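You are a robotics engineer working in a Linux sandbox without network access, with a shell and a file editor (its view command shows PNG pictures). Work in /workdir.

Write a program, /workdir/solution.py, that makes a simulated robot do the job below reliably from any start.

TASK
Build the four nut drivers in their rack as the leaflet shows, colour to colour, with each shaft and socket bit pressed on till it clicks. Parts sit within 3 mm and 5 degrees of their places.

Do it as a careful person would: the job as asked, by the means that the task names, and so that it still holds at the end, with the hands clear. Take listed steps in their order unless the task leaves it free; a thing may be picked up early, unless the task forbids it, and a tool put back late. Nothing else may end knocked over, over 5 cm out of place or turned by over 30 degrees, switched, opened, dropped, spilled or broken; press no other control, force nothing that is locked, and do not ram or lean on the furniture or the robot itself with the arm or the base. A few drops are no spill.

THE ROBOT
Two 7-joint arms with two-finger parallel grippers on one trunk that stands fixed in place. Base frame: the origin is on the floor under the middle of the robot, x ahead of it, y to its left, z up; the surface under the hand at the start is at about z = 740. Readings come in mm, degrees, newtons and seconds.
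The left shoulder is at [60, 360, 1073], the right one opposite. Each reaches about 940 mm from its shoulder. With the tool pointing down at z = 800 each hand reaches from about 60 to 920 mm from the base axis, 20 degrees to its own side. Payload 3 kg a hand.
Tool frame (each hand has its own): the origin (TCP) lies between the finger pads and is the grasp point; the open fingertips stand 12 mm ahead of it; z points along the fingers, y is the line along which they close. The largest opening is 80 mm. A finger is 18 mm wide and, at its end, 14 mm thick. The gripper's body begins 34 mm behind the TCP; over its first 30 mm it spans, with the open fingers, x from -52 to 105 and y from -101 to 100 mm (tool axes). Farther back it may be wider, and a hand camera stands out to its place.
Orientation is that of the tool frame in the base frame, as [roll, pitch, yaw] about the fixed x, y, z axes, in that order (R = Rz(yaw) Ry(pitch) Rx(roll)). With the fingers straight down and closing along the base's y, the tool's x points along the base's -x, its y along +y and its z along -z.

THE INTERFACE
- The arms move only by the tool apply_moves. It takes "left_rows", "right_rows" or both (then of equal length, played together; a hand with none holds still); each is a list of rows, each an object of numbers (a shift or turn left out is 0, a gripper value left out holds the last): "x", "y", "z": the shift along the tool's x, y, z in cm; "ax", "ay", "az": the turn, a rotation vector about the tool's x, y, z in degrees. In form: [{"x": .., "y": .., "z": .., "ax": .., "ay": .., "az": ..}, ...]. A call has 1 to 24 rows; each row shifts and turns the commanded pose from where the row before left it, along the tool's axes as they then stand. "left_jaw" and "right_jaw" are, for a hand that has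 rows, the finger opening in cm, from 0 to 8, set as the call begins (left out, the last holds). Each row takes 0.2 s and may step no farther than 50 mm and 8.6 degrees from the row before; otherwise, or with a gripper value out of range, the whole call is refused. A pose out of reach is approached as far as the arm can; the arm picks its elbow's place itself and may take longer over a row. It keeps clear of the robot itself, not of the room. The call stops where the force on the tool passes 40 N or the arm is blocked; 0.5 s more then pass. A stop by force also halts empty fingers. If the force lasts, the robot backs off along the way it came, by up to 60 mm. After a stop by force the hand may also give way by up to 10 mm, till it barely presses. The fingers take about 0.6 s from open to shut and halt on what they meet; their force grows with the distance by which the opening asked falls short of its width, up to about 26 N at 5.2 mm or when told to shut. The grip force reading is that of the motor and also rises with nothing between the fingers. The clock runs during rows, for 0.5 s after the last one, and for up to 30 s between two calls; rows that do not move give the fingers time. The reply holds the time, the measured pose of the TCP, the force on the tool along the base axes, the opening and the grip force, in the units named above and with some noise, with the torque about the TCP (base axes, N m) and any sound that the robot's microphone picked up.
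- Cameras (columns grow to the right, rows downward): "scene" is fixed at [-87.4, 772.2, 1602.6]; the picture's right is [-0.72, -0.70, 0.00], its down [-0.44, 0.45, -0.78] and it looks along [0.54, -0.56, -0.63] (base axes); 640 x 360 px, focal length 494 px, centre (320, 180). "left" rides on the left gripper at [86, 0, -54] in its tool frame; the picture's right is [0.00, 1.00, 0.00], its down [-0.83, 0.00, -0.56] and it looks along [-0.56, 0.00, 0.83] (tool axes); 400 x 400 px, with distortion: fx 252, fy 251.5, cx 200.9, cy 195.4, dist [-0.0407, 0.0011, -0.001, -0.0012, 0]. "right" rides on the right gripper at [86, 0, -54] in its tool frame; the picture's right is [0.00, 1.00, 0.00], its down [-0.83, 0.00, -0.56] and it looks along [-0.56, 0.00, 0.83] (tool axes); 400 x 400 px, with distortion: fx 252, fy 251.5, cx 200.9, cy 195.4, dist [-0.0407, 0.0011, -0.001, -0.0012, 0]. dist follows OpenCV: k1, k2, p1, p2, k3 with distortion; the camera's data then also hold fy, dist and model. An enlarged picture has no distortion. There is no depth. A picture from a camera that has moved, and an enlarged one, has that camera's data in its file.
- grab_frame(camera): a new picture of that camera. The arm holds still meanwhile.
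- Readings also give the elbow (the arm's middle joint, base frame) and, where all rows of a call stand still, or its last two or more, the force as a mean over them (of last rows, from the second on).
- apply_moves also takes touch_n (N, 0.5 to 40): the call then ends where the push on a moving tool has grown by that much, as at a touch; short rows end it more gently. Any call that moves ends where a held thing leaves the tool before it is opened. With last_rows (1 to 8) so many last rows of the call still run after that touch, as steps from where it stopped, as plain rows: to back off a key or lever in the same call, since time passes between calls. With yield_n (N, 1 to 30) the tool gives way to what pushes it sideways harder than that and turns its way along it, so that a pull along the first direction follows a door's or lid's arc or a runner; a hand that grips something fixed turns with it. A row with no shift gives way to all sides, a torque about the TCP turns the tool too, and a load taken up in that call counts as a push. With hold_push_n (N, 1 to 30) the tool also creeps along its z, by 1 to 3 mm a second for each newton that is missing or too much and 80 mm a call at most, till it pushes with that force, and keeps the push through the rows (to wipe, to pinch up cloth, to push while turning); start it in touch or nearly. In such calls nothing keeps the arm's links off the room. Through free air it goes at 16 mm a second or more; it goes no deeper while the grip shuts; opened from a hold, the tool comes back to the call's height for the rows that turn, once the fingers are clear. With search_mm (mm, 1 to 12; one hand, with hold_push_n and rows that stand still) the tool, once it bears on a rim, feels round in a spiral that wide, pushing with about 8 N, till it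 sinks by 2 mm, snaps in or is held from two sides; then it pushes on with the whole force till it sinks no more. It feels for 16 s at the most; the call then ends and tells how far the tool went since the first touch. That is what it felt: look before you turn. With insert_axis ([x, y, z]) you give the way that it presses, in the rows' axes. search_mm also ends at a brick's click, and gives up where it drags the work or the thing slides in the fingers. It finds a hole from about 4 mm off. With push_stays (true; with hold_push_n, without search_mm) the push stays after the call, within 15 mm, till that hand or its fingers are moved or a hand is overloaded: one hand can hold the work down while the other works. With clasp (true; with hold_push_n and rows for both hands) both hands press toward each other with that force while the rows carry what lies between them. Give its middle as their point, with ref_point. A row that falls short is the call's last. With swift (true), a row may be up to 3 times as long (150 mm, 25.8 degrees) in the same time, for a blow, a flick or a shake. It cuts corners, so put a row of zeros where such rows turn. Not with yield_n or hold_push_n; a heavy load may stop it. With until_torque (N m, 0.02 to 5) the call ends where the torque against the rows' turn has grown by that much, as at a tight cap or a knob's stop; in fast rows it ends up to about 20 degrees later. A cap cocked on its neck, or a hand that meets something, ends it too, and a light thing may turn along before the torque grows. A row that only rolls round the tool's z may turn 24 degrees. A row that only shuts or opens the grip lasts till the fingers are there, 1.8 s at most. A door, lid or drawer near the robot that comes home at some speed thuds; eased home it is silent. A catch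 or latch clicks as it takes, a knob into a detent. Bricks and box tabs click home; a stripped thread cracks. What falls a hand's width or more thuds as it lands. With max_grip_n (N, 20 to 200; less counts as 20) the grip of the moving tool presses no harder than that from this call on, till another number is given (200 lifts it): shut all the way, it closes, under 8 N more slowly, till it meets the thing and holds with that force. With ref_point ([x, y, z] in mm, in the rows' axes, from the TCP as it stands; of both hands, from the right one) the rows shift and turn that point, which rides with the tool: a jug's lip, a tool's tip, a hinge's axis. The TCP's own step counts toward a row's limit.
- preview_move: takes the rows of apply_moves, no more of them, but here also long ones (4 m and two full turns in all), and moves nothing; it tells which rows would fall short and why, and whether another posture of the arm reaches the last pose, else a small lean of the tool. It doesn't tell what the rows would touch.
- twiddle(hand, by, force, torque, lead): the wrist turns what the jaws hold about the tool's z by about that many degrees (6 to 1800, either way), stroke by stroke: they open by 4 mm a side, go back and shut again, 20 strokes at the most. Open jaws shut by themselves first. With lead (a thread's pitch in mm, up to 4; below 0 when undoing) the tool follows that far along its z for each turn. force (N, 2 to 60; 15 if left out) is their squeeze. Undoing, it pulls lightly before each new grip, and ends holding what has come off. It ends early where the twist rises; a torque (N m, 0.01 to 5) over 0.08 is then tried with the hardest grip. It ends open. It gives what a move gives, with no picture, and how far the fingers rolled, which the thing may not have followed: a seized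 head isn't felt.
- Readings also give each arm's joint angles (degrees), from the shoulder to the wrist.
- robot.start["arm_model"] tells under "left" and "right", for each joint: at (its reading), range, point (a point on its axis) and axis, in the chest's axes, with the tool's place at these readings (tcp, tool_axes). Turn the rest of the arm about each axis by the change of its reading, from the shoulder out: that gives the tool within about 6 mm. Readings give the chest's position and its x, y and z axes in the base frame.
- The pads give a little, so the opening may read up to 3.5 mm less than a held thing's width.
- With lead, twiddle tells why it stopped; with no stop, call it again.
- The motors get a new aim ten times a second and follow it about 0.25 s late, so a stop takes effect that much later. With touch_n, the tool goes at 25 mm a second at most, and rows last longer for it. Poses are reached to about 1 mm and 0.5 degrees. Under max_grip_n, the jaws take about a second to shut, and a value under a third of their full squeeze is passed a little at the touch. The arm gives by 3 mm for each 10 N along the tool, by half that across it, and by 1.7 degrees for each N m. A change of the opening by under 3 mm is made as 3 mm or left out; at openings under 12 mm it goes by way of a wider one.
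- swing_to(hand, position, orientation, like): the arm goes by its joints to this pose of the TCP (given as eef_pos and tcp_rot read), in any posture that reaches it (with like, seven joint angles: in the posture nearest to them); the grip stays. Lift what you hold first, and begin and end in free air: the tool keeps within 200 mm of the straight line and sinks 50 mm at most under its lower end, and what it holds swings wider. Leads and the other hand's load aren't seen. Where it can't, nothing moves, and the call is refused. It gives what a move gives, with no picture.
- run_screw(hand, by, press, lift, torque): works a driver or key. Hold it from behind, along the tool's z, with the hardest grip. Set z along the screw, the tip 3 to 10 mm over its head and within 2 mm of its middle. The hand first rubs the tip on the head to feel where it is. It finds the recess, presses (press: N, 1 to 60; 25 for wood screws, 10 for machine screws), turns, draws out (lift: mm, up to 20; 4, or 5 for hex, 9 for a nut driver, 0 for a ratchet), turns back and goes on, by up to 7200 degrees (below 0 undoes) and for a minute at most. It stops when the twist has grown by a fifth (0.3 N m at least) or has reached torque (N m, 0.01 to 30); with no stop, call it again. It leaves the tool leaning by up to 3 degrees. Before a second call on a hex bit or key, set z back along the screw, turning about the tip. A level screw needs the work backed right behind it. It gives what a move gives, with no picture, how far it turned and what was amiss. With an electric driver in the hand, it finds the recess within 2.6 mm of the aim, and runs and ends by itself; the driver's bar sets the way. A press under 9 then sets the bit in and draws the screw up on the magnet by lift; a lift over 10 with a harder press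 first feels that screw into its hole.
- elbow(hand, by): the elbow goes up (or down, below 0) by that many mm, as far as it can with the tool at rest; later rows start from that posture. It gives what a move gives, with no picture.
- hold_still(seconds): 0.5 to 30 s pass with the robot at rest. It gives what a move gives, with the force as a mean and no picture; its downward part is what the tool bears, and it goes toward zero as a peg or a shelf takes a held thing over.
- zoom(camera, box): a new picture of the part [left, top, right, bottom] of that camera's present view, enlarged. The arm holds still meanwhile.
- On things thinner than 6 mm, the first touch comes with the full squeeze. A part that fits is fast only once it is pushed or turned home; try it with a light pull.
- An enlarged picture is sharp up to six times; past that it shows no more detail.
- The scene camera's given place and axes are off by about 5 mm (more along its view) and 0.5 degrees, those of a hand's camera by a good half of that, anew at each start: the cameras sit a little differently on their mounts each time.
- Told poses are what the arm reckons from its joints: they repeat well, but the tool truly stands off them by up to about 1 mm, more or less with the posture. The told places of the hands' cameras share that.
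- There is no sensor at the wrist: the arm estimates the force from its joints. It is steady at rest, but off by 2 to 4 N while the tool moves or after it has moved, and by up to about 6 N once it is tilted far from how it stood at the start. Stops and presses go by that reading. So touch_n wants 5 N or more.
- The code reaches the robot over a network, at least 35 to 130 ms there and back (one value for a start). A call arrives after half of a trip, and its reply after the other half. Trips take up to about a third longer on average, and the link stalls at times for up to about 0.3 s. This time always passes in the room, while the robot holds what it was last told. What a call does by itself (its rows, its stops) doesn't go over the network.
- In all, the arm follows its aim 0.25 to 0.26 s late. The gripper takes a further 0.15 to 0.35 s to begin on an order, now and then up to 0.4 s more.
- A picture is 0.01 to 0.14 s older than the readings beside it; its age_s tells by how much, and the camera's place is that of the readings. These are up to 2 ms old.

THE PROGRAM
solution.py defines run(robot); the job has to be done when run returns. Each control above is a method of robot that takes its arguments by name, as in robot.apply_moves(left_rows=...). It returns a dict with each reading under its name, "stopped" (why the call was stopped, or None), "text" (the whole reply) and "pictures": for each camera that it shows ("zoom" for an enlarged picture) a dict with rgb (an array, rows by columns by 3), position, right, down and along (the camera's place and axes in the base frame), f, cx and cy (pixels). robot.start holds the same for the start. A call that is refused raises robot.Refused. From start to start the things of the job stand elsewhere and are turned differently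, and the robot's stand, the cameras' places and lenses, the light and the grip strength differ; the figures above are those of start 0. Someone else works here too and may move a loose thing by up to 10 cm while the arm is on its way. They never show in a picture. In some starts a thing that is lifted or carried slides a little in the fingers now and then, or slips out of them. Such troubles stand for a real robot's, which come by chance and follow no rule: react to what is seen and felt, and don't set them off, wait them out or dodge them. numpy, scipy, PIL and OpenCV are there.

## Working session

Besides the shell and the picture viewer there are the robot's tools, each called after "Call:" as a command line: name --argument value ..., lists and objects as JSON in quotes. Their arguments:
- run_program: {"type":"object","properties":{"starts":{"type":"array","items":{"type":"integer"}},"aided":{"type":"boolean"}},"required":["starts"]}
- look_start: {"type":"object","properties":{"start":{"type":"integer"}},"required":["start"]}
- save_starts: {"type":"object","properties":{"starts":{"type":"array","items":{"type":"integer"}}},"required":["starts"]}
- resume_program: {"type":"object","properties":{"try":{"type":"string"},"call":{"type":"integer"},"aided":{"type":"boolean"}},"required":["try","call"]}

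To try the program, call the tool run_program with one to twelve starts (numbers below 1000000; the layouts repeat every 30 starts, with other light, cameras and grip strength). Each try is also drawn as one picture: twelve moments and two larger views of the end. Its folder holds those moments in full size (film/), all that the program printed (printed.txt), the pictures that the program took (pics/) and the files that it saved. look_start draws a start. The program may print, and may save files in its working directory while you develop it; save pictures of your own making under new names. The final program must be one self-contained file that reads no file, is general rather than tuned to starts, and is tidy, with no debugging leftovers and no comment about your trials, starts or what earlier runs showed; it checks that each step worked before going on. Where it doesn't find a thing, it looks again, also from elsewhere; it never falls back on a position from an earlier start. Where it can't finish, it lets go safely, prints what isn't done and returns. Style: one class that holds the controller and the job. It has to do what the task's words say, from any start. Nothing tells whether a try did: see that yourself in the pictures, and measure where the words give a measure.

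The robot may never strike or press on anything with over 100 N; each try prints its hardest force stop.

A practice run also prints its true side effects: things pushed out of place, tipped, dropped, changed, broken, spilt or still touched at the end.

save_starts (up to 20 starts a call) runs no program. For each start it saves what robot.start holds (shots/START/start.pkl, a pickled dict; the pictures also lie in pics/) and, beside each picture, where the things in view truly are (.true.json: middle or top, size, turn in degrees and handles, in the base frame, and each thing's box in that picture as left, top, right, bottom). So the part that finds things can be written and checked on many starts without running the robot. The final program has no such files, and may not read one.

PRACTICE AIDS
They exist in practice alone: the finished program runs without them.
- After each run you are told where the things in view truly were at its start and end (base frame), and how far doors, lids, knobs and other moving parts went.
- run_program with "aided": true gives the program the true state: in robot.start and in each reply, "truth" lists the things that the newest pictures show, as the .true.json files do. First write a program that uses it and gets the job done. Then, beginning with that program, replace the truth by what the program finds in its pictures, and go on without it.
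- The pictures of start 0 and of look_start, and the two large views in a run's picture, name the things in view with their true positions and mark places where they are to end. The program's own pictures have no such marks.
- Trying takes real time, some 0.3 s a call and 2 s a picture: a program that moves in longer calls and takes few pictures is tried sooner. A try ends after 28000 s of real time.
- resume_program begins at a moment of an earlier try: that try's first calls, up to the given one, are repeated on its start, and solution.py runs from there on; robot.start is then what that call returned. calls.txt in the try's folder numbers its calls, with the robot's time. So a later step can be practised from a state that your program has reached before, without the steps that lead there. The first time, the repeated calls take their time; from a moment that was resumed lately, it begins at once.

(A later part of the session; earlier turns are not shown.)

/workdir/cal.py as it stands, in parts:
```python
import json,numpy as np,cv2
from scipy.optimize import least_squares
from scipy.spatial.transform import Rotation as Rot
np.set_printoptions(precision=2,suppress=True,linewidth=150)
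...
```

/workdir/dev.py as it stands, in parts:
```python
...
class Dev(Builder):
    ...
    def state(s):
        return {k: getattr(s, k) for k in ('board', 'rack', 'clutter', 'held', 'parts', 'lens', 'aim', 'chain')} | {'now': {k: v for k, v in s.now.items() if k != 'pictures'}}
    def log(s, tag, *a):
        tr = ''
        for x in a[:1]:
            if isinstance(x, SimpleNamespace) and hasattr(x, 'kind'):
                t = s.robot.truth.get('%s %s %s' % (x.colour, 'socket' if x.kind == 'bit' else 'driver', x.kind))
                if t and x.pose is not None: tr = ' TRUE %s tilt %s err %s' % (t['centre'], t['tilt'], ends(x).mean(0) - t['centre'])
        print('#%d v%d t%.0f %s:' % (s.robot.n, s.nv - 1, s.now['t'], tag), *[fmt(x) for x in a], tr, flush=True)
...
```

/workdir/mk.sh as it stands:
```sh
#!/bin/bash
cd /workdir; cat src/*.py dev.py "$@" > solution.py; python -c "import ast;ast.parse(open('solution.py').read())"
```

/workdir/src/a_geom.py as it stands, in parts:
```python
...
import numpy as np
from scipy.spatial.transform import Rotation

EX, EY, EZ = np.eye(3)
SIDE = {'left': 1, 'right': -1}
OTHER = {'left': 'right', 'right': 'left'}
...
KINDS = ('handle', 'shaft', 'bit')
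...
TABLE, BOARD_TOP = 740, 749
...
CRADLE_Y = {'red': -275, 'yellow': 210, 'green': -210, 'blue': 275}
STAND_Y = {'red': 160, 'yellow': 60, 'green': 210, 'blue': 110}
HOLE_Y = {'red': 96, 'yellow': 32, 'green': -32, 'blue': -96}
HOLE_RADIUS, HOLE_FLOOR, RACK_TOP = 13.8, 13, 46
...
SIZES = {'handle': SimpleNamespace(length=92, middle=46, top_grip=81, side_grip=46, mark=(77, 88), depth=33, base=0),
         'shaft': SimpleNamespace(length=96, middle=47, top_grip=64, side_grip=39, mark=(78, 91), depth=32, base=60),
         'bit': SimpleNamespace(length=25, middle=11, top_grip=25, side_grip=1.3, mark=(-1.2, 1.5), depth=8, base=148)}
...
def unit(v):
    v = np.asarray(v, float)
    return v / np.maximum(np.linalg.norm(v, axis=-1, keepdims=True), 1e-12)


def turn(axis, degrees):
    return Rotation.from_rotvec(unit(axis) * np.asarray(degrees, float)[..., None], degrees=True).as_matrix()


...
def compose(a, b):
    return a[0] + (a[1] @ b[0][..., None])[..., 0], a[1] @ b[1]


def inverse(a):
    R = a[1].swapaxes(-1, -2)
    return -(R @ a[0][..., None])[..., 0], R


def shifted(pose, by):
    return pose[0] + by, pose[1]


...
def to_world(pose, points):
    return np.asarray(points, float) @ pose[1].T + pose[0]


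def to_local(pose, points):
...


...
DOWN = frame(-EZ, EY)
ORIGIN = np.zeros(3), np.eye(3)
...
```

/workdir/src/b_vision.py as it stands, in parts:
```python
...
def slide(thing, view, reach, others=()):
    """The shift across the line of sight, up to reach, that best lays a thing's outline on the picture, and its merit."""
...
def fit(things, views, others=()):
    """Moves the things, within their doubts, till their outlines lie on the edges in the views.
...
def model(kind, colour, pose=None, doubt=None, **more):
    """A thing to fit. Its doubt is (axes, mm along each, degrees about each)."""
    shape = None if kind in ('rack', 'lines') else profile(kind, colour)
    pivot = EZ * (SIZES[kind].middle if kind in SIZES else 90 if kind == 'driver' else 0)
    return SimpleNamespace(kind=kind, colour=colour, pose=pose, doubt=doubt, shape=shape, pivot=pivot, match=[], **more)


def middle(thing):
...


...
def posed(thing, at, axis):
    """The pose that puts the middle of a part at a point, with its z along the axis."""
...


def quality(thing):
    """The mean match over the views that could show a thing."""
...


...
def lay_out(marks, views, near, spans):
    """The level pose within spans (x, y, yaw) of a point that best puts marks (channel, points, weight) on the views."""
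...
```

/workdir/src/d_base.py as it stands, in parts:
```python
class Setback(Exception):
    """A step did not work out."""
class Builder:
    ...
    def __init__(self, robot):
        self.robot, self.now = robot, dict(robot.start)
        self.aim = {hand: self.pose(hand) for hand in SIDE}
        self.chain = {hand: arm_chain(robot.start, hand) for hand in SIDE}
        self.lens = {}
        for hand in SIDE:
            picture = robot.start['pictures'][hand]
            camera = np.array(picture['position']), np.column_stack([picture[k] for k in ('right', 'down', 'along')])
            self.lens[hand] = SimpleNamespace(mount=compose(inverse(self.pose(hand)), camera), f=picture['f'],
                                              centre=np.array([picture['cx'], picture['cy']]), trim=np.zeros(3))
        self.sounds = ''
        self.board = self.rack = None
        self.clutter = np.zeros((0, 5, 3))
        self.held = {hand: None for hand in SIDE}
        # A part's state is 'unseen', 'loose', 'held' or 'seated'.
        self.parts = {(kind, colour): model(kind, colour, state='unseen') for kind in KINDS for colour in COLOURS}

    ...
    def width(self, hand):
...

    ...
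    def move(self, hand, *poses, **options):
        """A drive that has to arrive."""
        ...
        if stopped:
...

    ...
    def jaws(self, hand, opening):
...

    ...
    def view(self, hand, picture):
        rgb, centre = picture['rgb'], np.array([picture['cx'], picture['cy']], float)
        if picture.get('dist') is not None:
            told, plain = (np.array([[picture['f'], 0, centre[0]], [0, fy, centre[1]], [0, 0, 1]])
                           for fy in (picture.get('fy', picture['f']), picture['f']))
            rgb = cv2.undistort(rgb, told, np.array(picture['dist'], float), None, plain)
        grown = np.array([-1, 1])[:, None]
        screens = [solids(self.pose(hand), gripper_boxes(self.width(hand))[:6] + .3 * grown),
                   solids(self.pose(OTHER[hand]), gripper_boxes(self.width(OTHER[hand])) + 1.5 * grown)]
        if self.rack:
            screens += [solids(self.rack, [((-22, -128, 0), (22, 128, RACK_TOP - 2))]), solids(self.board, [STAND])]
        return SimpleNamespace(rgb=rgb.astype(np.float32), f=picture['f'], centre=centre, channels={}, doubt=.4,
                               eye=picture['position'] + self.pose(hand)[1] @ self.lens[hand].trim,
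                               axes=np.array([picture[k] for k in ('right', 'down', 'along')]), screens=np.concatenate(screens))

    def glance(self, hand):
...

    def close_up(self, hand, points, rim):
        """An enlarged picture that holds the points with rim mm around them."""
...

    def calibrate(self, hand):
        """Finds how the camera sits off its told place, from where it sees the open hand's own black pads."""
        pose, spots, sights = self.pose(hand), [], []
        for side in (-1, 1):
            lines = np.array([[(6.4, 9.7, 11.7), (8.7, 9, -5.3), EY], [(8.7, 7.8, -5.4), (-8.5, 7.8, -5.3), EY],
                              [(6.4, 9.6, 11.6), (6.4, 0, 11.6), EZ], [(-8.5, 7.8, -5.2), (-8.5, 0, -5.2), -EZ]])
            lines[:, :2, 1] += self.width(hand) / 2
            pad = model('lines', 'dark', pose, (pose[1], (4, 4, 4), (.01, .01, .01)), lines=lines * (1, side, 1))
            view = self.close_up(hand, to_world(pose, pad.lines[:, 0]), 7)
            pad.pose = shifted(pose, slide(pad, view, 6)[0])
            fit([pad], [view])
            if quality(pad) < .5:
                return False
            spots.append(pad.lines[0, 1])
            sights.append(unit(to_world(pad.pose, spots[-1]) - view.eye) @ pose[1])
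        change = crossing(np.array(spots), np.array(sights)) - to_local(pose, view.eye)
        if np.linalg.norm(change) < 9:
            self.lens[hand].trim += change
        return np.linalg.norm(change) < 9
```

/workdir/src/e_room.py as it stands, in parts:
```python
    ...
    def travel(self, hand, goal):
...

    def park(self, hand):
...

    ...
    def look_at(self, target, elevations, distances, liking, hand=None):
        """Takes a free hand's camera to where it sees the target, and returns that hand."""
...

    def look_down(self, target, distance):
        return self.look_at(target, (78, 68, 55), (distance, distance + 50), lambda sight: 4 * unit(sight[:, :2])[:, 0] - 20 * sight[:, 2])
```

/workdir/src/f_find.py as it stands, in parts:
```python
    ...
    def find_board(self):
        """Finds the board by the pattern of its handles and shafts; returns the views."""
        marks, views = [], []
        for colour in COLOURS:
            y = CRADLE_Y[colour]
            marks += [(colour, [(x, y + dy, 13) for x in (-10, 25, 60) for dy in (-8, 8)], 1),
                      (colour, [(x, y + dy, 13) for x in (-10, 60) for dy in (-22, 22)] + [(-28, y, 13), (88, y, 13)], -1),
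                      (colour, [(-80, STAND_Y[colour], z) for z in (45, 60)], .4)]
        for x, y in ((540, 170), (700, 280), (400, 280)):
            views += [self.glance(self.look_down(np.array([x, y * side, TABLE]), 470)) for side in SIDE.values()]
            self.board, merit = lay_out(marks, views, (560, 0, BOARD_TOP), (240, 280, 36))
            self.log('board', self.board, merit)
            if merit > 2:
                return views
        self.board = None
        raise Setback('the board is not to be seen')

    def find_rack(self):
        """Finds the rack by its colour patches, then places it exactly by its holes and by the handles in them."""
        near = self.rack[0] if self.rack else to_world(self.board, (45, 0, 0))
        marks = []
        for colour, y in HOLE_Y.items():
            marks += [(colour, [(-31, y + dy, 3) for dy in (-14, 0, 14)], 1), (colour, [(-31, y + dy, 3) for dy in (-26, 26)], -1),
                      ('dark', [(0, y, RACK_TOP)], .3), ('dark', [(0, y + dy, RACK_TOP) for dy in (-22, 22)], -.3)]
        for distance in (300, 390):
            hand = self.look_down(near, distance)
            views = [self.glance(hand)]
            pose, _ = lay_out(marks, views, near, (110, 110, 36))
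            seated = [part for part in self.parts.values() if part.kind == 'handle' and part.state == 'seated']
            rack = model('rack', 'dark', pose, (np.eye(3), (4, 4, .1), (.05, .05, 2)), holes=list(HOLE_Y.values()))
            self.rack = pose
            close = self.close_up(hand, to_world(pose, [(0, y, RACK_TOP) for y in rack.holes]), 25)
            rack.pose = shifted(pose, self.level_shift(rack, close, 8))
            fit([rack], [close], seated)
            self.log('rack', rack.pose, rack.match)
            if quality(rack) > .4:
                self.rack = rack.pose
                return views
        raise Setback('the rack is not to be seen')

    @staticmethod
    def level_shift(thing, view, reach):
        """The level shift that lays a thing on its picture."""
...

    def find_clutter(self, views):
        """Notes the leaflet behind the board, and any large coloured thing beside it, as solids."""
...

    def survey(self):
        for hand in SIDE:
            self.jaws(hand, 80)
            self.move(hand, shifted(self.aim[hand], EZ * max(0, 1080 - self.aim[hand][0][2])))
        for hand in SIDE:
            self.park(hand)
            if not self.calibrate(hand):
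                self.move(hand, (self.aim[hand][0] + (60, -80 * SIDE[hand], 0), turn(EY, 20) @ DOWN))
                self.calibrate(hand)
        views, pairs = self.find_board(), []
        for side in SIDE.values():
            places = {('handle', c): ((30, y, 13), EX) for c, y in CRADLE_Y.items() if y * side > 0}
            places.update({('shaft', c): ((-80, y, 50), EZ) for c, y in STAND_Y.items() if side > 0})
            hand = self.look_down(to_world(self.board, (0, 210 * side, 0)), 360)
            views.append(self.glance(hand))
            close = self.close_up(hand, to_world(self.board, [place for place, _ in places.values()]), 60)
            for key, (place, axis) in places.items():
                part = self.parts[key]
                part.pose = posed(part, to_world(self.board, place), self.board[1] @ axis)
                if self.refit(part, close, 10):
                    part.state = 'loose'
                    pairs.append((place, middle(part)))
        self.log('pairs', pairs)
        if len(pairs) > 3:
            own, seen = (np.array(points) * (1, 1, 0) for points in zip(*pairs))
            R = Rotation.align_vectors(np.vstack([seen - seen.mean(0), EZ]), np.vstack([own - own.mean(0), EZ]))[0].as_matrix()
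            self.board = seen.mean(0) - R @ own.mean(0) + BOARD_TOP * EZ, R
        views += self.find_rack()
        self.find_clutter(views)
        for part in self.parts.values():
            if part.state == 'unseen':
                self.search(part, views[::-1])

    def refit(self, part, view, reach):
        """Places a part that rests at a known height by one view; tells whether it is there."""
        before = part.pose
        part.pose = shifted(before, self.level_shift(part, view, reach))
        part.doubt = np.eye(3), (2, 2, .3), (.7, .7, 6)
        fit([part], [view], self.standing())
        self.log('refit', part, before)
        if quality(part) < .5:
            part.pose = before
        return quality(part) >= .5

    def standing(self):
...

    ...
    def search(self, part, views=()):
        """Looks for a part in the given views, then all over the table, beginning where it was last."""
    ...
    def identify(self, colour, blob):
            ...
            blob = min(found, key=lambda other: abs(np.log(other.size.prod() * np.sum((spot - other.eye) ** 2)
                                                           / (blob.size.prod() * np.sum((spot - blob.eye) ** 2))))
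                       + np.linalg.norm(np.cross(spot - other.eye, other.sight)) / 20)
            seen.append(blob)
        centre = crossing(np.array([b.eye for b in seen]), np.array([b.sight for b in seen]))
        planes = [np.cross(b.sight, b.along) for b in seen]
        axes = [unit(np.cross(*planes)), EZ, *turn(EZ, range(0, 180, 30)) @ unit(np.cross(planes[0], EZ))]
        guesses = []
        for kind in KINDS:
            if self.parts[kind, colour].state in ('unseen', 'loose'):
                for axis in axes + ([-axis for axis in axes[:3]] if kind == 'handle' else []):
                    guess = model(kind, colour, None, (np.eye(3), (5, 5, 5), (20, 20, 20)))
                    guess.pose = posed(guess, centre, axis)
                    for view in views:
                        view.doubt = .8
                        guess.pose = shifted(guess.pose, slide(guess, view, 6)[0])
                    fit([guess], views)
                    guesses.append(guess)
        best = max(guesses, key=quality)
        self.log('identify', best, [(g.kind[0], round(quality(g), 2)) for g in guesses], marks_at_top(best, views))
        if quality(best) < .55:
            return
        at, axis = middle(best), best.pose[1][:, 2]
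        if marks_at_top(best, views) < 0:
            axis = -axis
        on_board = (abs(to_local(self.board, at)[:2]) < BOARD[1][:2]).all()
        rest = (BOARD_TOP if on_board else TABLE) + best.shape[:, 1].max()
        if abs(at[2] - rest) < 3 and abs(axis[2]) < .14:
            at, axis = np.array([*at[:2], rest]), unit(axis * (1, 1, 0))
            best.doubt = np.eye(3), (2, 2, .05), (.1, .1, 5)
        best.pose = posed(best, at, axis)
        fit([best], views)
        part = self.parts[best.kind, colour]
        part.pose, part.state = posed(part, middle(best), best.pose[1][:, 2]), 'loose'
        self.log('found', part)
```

View /tmp/m.png

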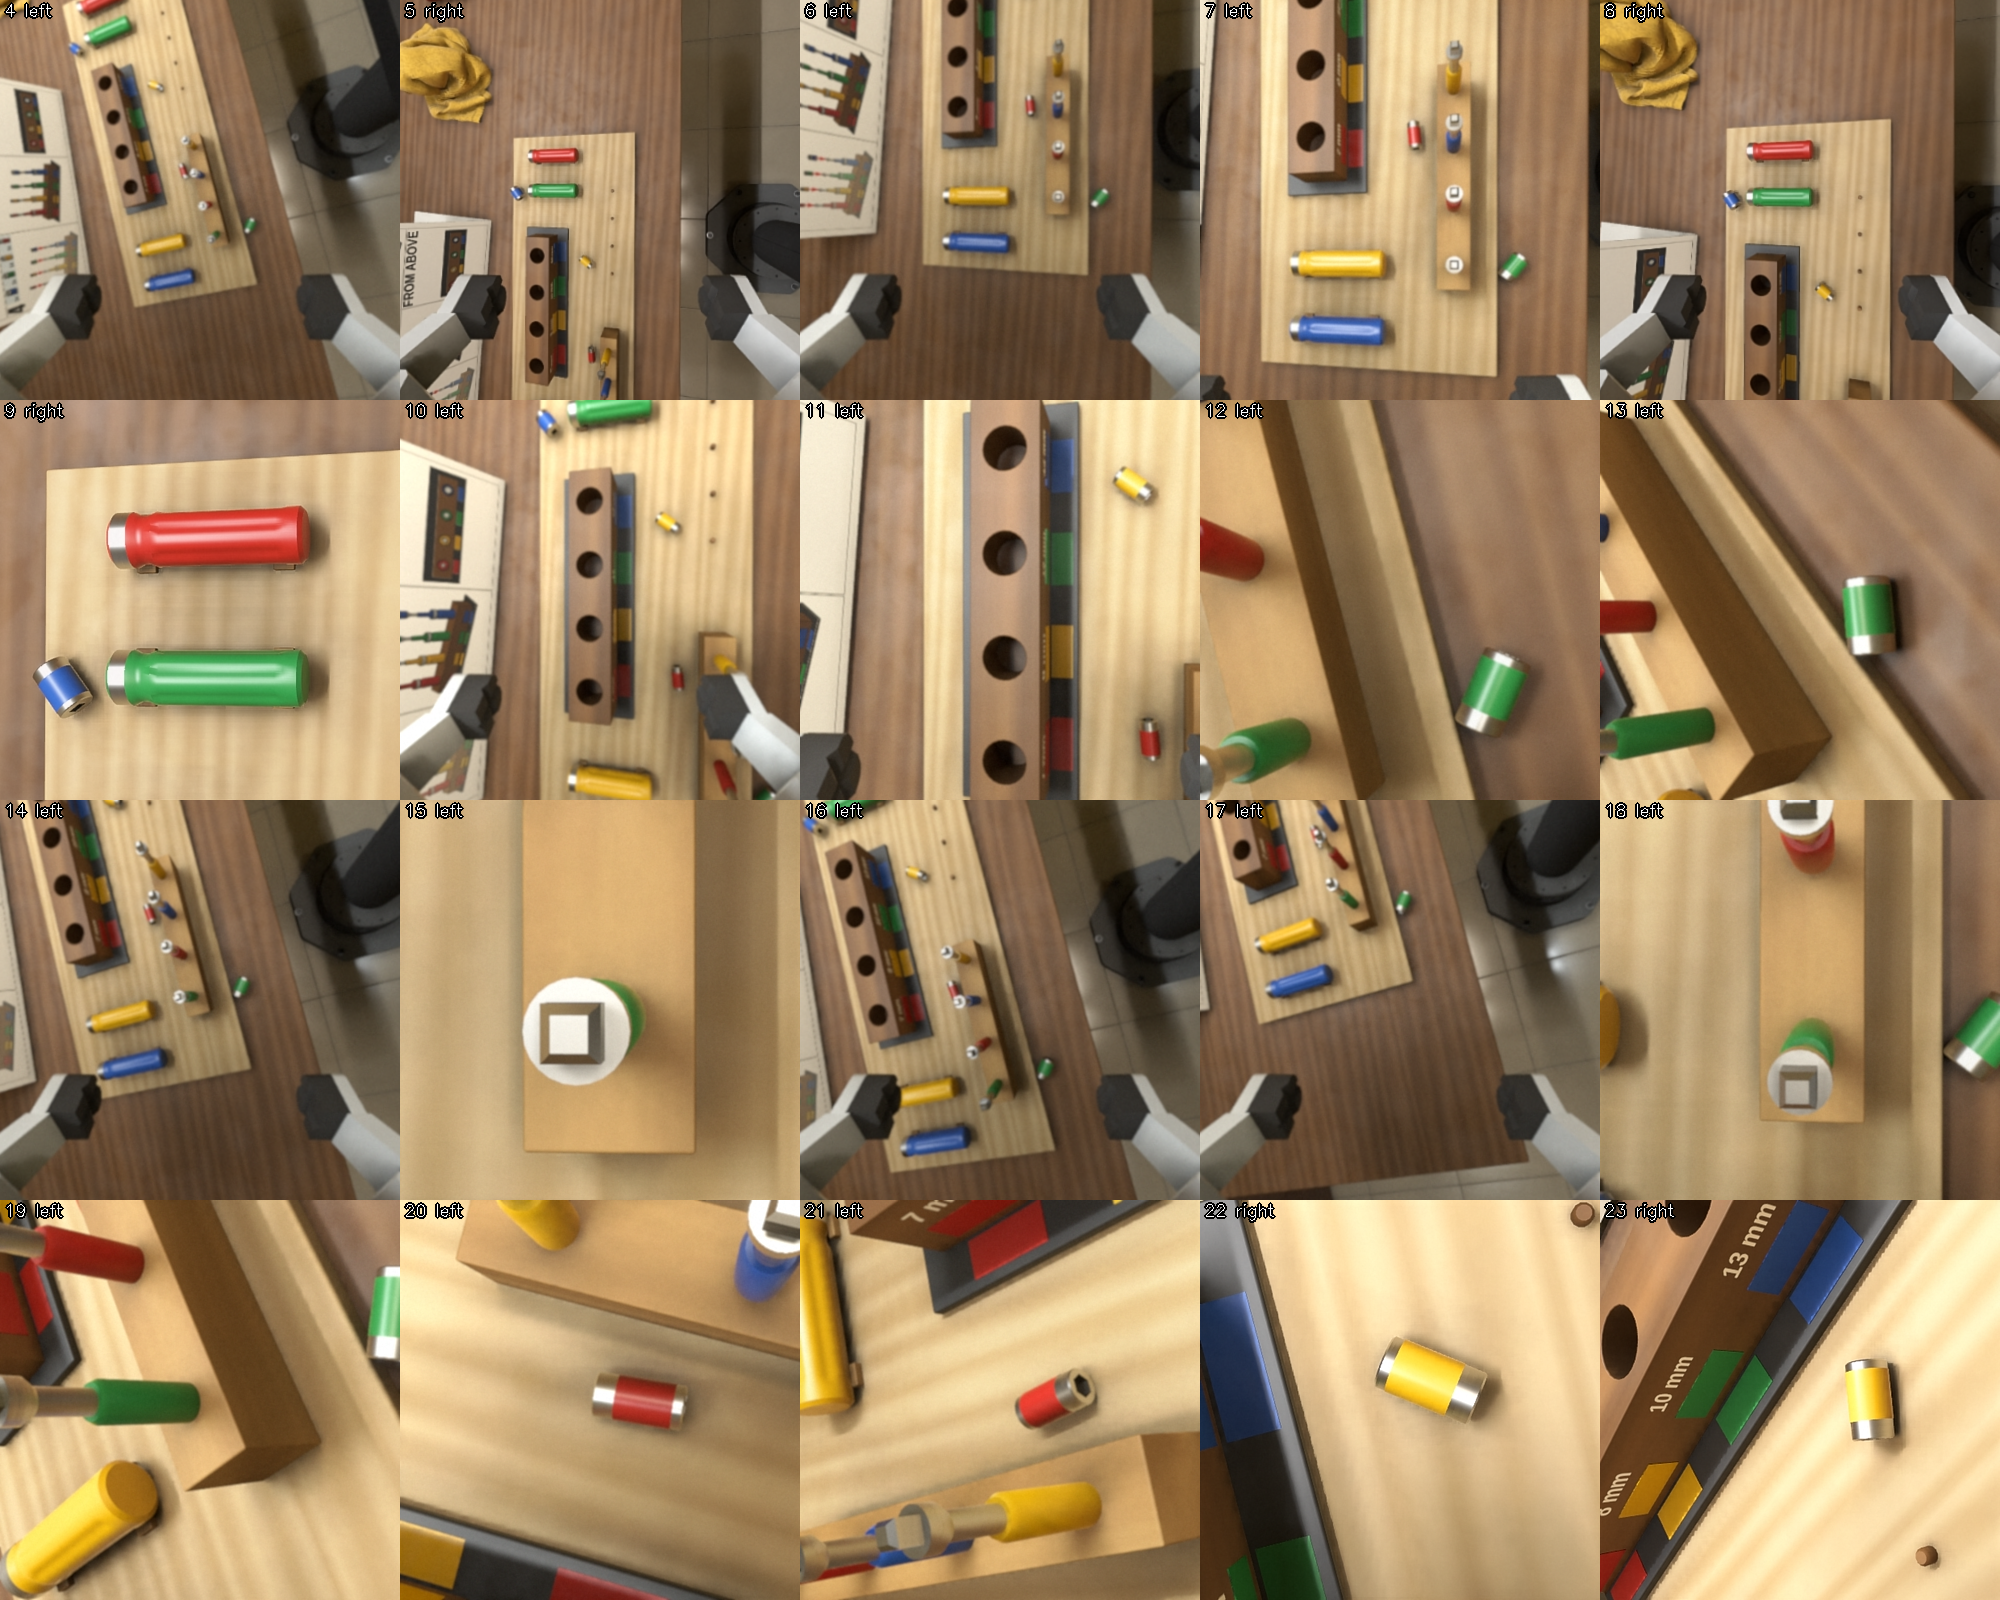

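```bash
cd /workdir; python - <<'E'
s=open('src/a_geom.py').read()
s=s.replace("from scipy.spatial.transform import Rotation","from scipy.optimize import least_squares\nfrom scipy.spatial.transform import Rotation")
open('src/a_geom.py','w').write(s)

s=open('src/b_vision.py').read()
s=s.replace('''    pivot = EZ * (SIZES[kind].middle if kind in SIZES else 90 if kind == 'driver' else 0)
    return SimpleNamespace(kind=kind, colour=colour, pose=pose, doubt=doubt, shape=shape, pivot=pivot, match=[], **more)
''','''    more.setdefault('pivot', EZ * (SIZES[kind].middle if kind in SIZES else 90 if kind == 'driver' else 0))
    return SimpleNamespace(kind=kind, colour=colour, pose=pose, doubt=doubt, shape=shape, match=[], **more)
''')
open('src/b_vision.py','w').write(s)

s=open('src/d_base.py').read()
s=s.replace("trim=np.zeros(3))","trim=ORIGIN)")
s=s.replace('''        return SimpleNamespace(rgb=rgb.astype(np.float32), f=picture['f'], centre=centre, channels={}, doubt=.4,
                               eye=picture['position'] + self.pose(hand)[1] @ self.lens[hand].trim,
                               axes=np.array([picture[k] for k in ('right', 'down', 'along')]), screens=np.concatenate(screens))
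''','''        told = np.array(picture['position']), np.column_stack([picture[k] for k in ('right', 'down', 'along')])
        eye, R = compose(compose(self.pose(hand), self.lens[hand].trim), compose(inverse(self.pose(hand)), told))
        return SimpleNamespace(rgb=rgb.astype(np.float32), f=picture['f'], centre=centre, eye=eye, axes=R.T, channels={},
                               doubt=.4, screens=np.concatenate(screens))
''')
s=s.replace("told, plain = (np","lens, plain = (np").replace("cv2.undistort(rgb, told,","cv2.undistort(rgb, lens,")
s=s[:s.index("    def calibrate")]+'''    def calibrate(self, hand):
        """Finds how a camera sits off its told place, by the hand's own black pads and two rack holes seen from both sides."""
        lines = np.array([[(6.4, 9.7, 11.7), (8.7, 9, -5.3), EY], [(8.7, 7.8, -5.4), (-8.5, 7.8, -5.3), EY],
                          [(6.4, 9.6, 11.6), (6.4, 0, 11.6), EZ], [(-8.5, 7.8, -5.2), (-8.5, 0, -5.2), -EZ]])
        lines[:, :2, 1] += self.width(hand) / 2
        sightings, sides = [], [1, -1]
        for yaw in (0, 180):
            self.travel(hand, (to_world(self.rack, (0, 64 * SIDE[hand], 270)), turn(EZ, yaw) @ DOWN))
            pose, doubt = self.pose(hand), (np.eye(3), (4, 4, 4), (.01, .01, .01))
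            for side in sides.copy():
                pad = model('lines', 'dark', pose, doubt, lines=lines * (1, side, 1), pivot=lines[0, 1] * (1, side, 1))
                if self.sight(pad, self.close_up(hand, to_world(pose, pad.lines[:, 0]), 7), 7, pose, sightings):
                    sides.remove(side)
            holes = [model('rack', 'dark', self.rack, doubt, holes=[y], pivot=np.array([0, y, RACK_TOP]))
                     for y in HOLE_Y.values() if y * SIDE[hand] > 0]
            view = self.close_up(hand, [middle(hole) for hole in holes], 30)
            for hole in holes:
                self.sight(hole, view, 12, pose, sightings)

        def misses(x):
            R, rack = turn(x[3:6], np.linalg.norm(x[3:6])), (self.rack[0] + (*x[6:8], 0), turn(EZ, x[8]) @ self.rack[1])
            spots = [thing.pivot if thing.kind == 'lines' else to_local(at, to_world(rack, thing.pivot)) for thing, at, _ in sightings]
            return np.concatenate([np.cross(R @ sight, spot - eye - x[:3]) / (.1 if thing.kind == 'lines' else .3)
                                   for (thing, _, sight), spot in zip(sightings, spots)] + [x / (3, 3, 3, .4, .4, .4, 20, 20, 5)])

        eye = self.lens[hand].mount[0]
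        result = least_squares(misses, np.zeros(9), loss='soft_l1', f_scale=3)
        x = result.x
        self.log('calibrate', hand, x, len(sightings), result.fun)
        R = turn(x[3:6], np.linalg.norm(x[3:6]))
        self.lens[hand].trim = eye + x[:3] - R @ eye, R

    @staticmethod
    def sight(thing, view, reach, pose, sightings):
        """Notes the direction, in the frame of the tool at a pose, in which a thing shows; tells whether it does."""
        thing.pose = shifted(thing.pose, slide(thing, view, reach)[0])
        fit([thing], [view])
        if quality(thing) > .5:
            sightings.append((thing, pose, unit(middle(thing) - view.eye) @ pose[1]))
        return quality(thing) > .5
'''
open('src/d_base.py','w').write(s)

s=open('src/f_find.py').read()
a=s.index("    def find_rack"); b=s.index("    @staticmethod\n    def level_shift")
s=s[:a]+'''    def place_rack(self, views, near):
        """Places the rack roughly, by its colour patches and dark holes."""
        marks = []
        for colour, y in HOLE_Y.items():
            marks += [(colour, [(-31, y + dy, 3) for dy in (-14, 0, 14)], 1), (colour, [(-31, y + dy, 3) for dy in (-26, 26)], -1),
                      ('dark', [(0, y, RACK_TOP)], .3), ('dark', [(0, y + dy, RACK_TOP) for dy in (-22, 22)], -.3)]
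        self.rack = lay_out(marks, views, near, (110, 110, 36))[0]

    def find_rack(self):
        """Looks at the rack and places it exactly, by the rims of its holes; returns a view of its surroundings."""
        for distance in (300, 390):
            hand = self.look_down(self.rack[0], distance)
            view = self.glance(hand)
            self.place_rack([view], self.rack[0])
            rack = model('rack', 'dark', self.rack, (np.eye(3), (4, 4, .1), (.05, .05, 2)), holes=list(HOLE_Y.values()))
            close = self.close_up(hand, to_world(self.rack, [(0, y, RACK_TOP) for y in rack.holes]), 25)
            rack.pose = shifted(self.rack, self.level_shift(rack, close, 8))
            fit([rack], [close], self.standing())
            self.log('rack', rack.pose, rack.match)
            if quality(rack) > .4:
                self.rack = rack.pose
                return view
        raise Setback('the rack is not to be seen')

'''+s[b:]
a=s.index("    def survey"); b=s.index("    def refit")
s=s[:a]+'''    def survey(self):
        """Finds everything on the table. Handles and shafts are looked for where the board keeps them, just before each is taken."""
        for hand in SIDE:
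            self.jaws(hand, 80)
            self.move(hand, shifted(self.aim[hand], EZ * max(0, 1080 - self.aim[hand][0][2])))
        views = self.find_board()
        self.place_rack(views, to_world(self.board, (45, 0, 0)))
        self.find_clutter(views)
        pairs = []
        for hand, side in SIDE.items():
            self.park(OTHER[hand])
            self.calibrate(hand)
            self.look_down(to_world(self.board, (0, 230 * side, 0)), 330, hand)
            views.append(self.glance(hand))
            places = {colour: np.array([30, y, 13]) for colour, y in CRADLE_Y.items() if y * side > 0}
            close = self.close_up(hand, to_world(self.board, list(places.values())), 60)
            for colour, place in places.items():
                handle = self.parts['handle', colour]
                handle.pose = posed(handle, to_world(self.board, place), self.board[1][:, 0])
                if self.refit(handle, close, 12):
                    handle.state = 'loose'
                    pairs.append((place, middle(handle)))
        if len(pairs) > 2:
            own, seen = (np.array(points) * (1, 1, 0) for points in zip(*pairs))
            R = Rotation.align_vectors(np.vstack([seen - seen.mean(0), EZ]), np.vstack([own - own.mean(0), EZ]))[0].as_matrix()
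            self.board = seen.mean(0) - R @ own.mean(0) + BOARD_TOP * EZ, R
        for colour, y in STAND_Y.items():
            shaft = self.parts['shaft', colour]
            shaft.pose, shaft.state = (to_world(self.board, (-80, y, 3)), self.board[1]), 'loose'
        views.append(self.find_rack())
        self.find_clutter(views)
        for part in self.parts.values():
            if part.state == 'unseen':
                self.search(part, views[::-1])

'''+s[b:]
s=s.replace('''        for kind in KINDS:
            if self.parts[kind, colour].state in ('unseen', 'loose'):''','''        thick = max(b.size[0] * np.linalg.norm(centre - b.eye) for b in seen)
        long = max(b.size[1] * np.linalg.norm(centre - b.eye) for b in seen)
        for kind in KINDS:
            if self.parts[kind, colour].state in ('unseen', 'loose') and (long > 28 if kind == 'handle' else long < 45):''').replace("        thick = max(b.size[0] * np.linalg.norm(centre - b.eye) for b in seen)\n","")
s=s.replace("        best = max(guesses, key=quality)\n","        if not guesses:\n            return\n        best = max(guesses, key=quality)\n")
s=s.replace("round(quality(g), 2)) for g in guesses]","round(quality(g), 2)) for g in sorted(guesses, key=quality)[-4:]]")
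s=s.replace("abs(at[2] - rest) < 3 and","abs(at[2] - rest) < 3.5 and")
s=s.replace("views += [self.glance(self.look_down(np.array([x, y * side, TABLE]), 470)) for side in SIDE.values()]","views += [self.glance(self.look_down(np.array([x, y * side, TABLE]), 470, hand)) for hand, side in SIDE.items()]")
open('src/f_find.py','w').write(s)
s=open('src/e_room.py').read()
s=s[:s.index("    def look_down")]+'''    def look_down(self, target, distance, hand=None):
        return self.look_at(target, (78, 68, 55), (distance, distance + 50), lambda sight: 4 * sight[:, 0] - 20 * sight[:, 2], hand)
'''
open('src/e_room.py','w').write(s)
E
cat > x4.py <<'E'
def run(robot):
    d = Dev(robot)
    d.survey()
    T = d.robot.truth
    d.log('board', d.board, d.board[0] - T['driver board']['centre'])
    d.log('rack', d.rack, d.rack[0] - T['driver rack']['centre'])
    d.log('leaf', T['nut driver leaflet']['centre'], T['nut driver leaflet']['yaw'], len(d.clutter))
    pickle.dump(d.state(), open('state.pkl', 'wb'))
E
./mk.sh x4.py
```

```text
(no output)
```

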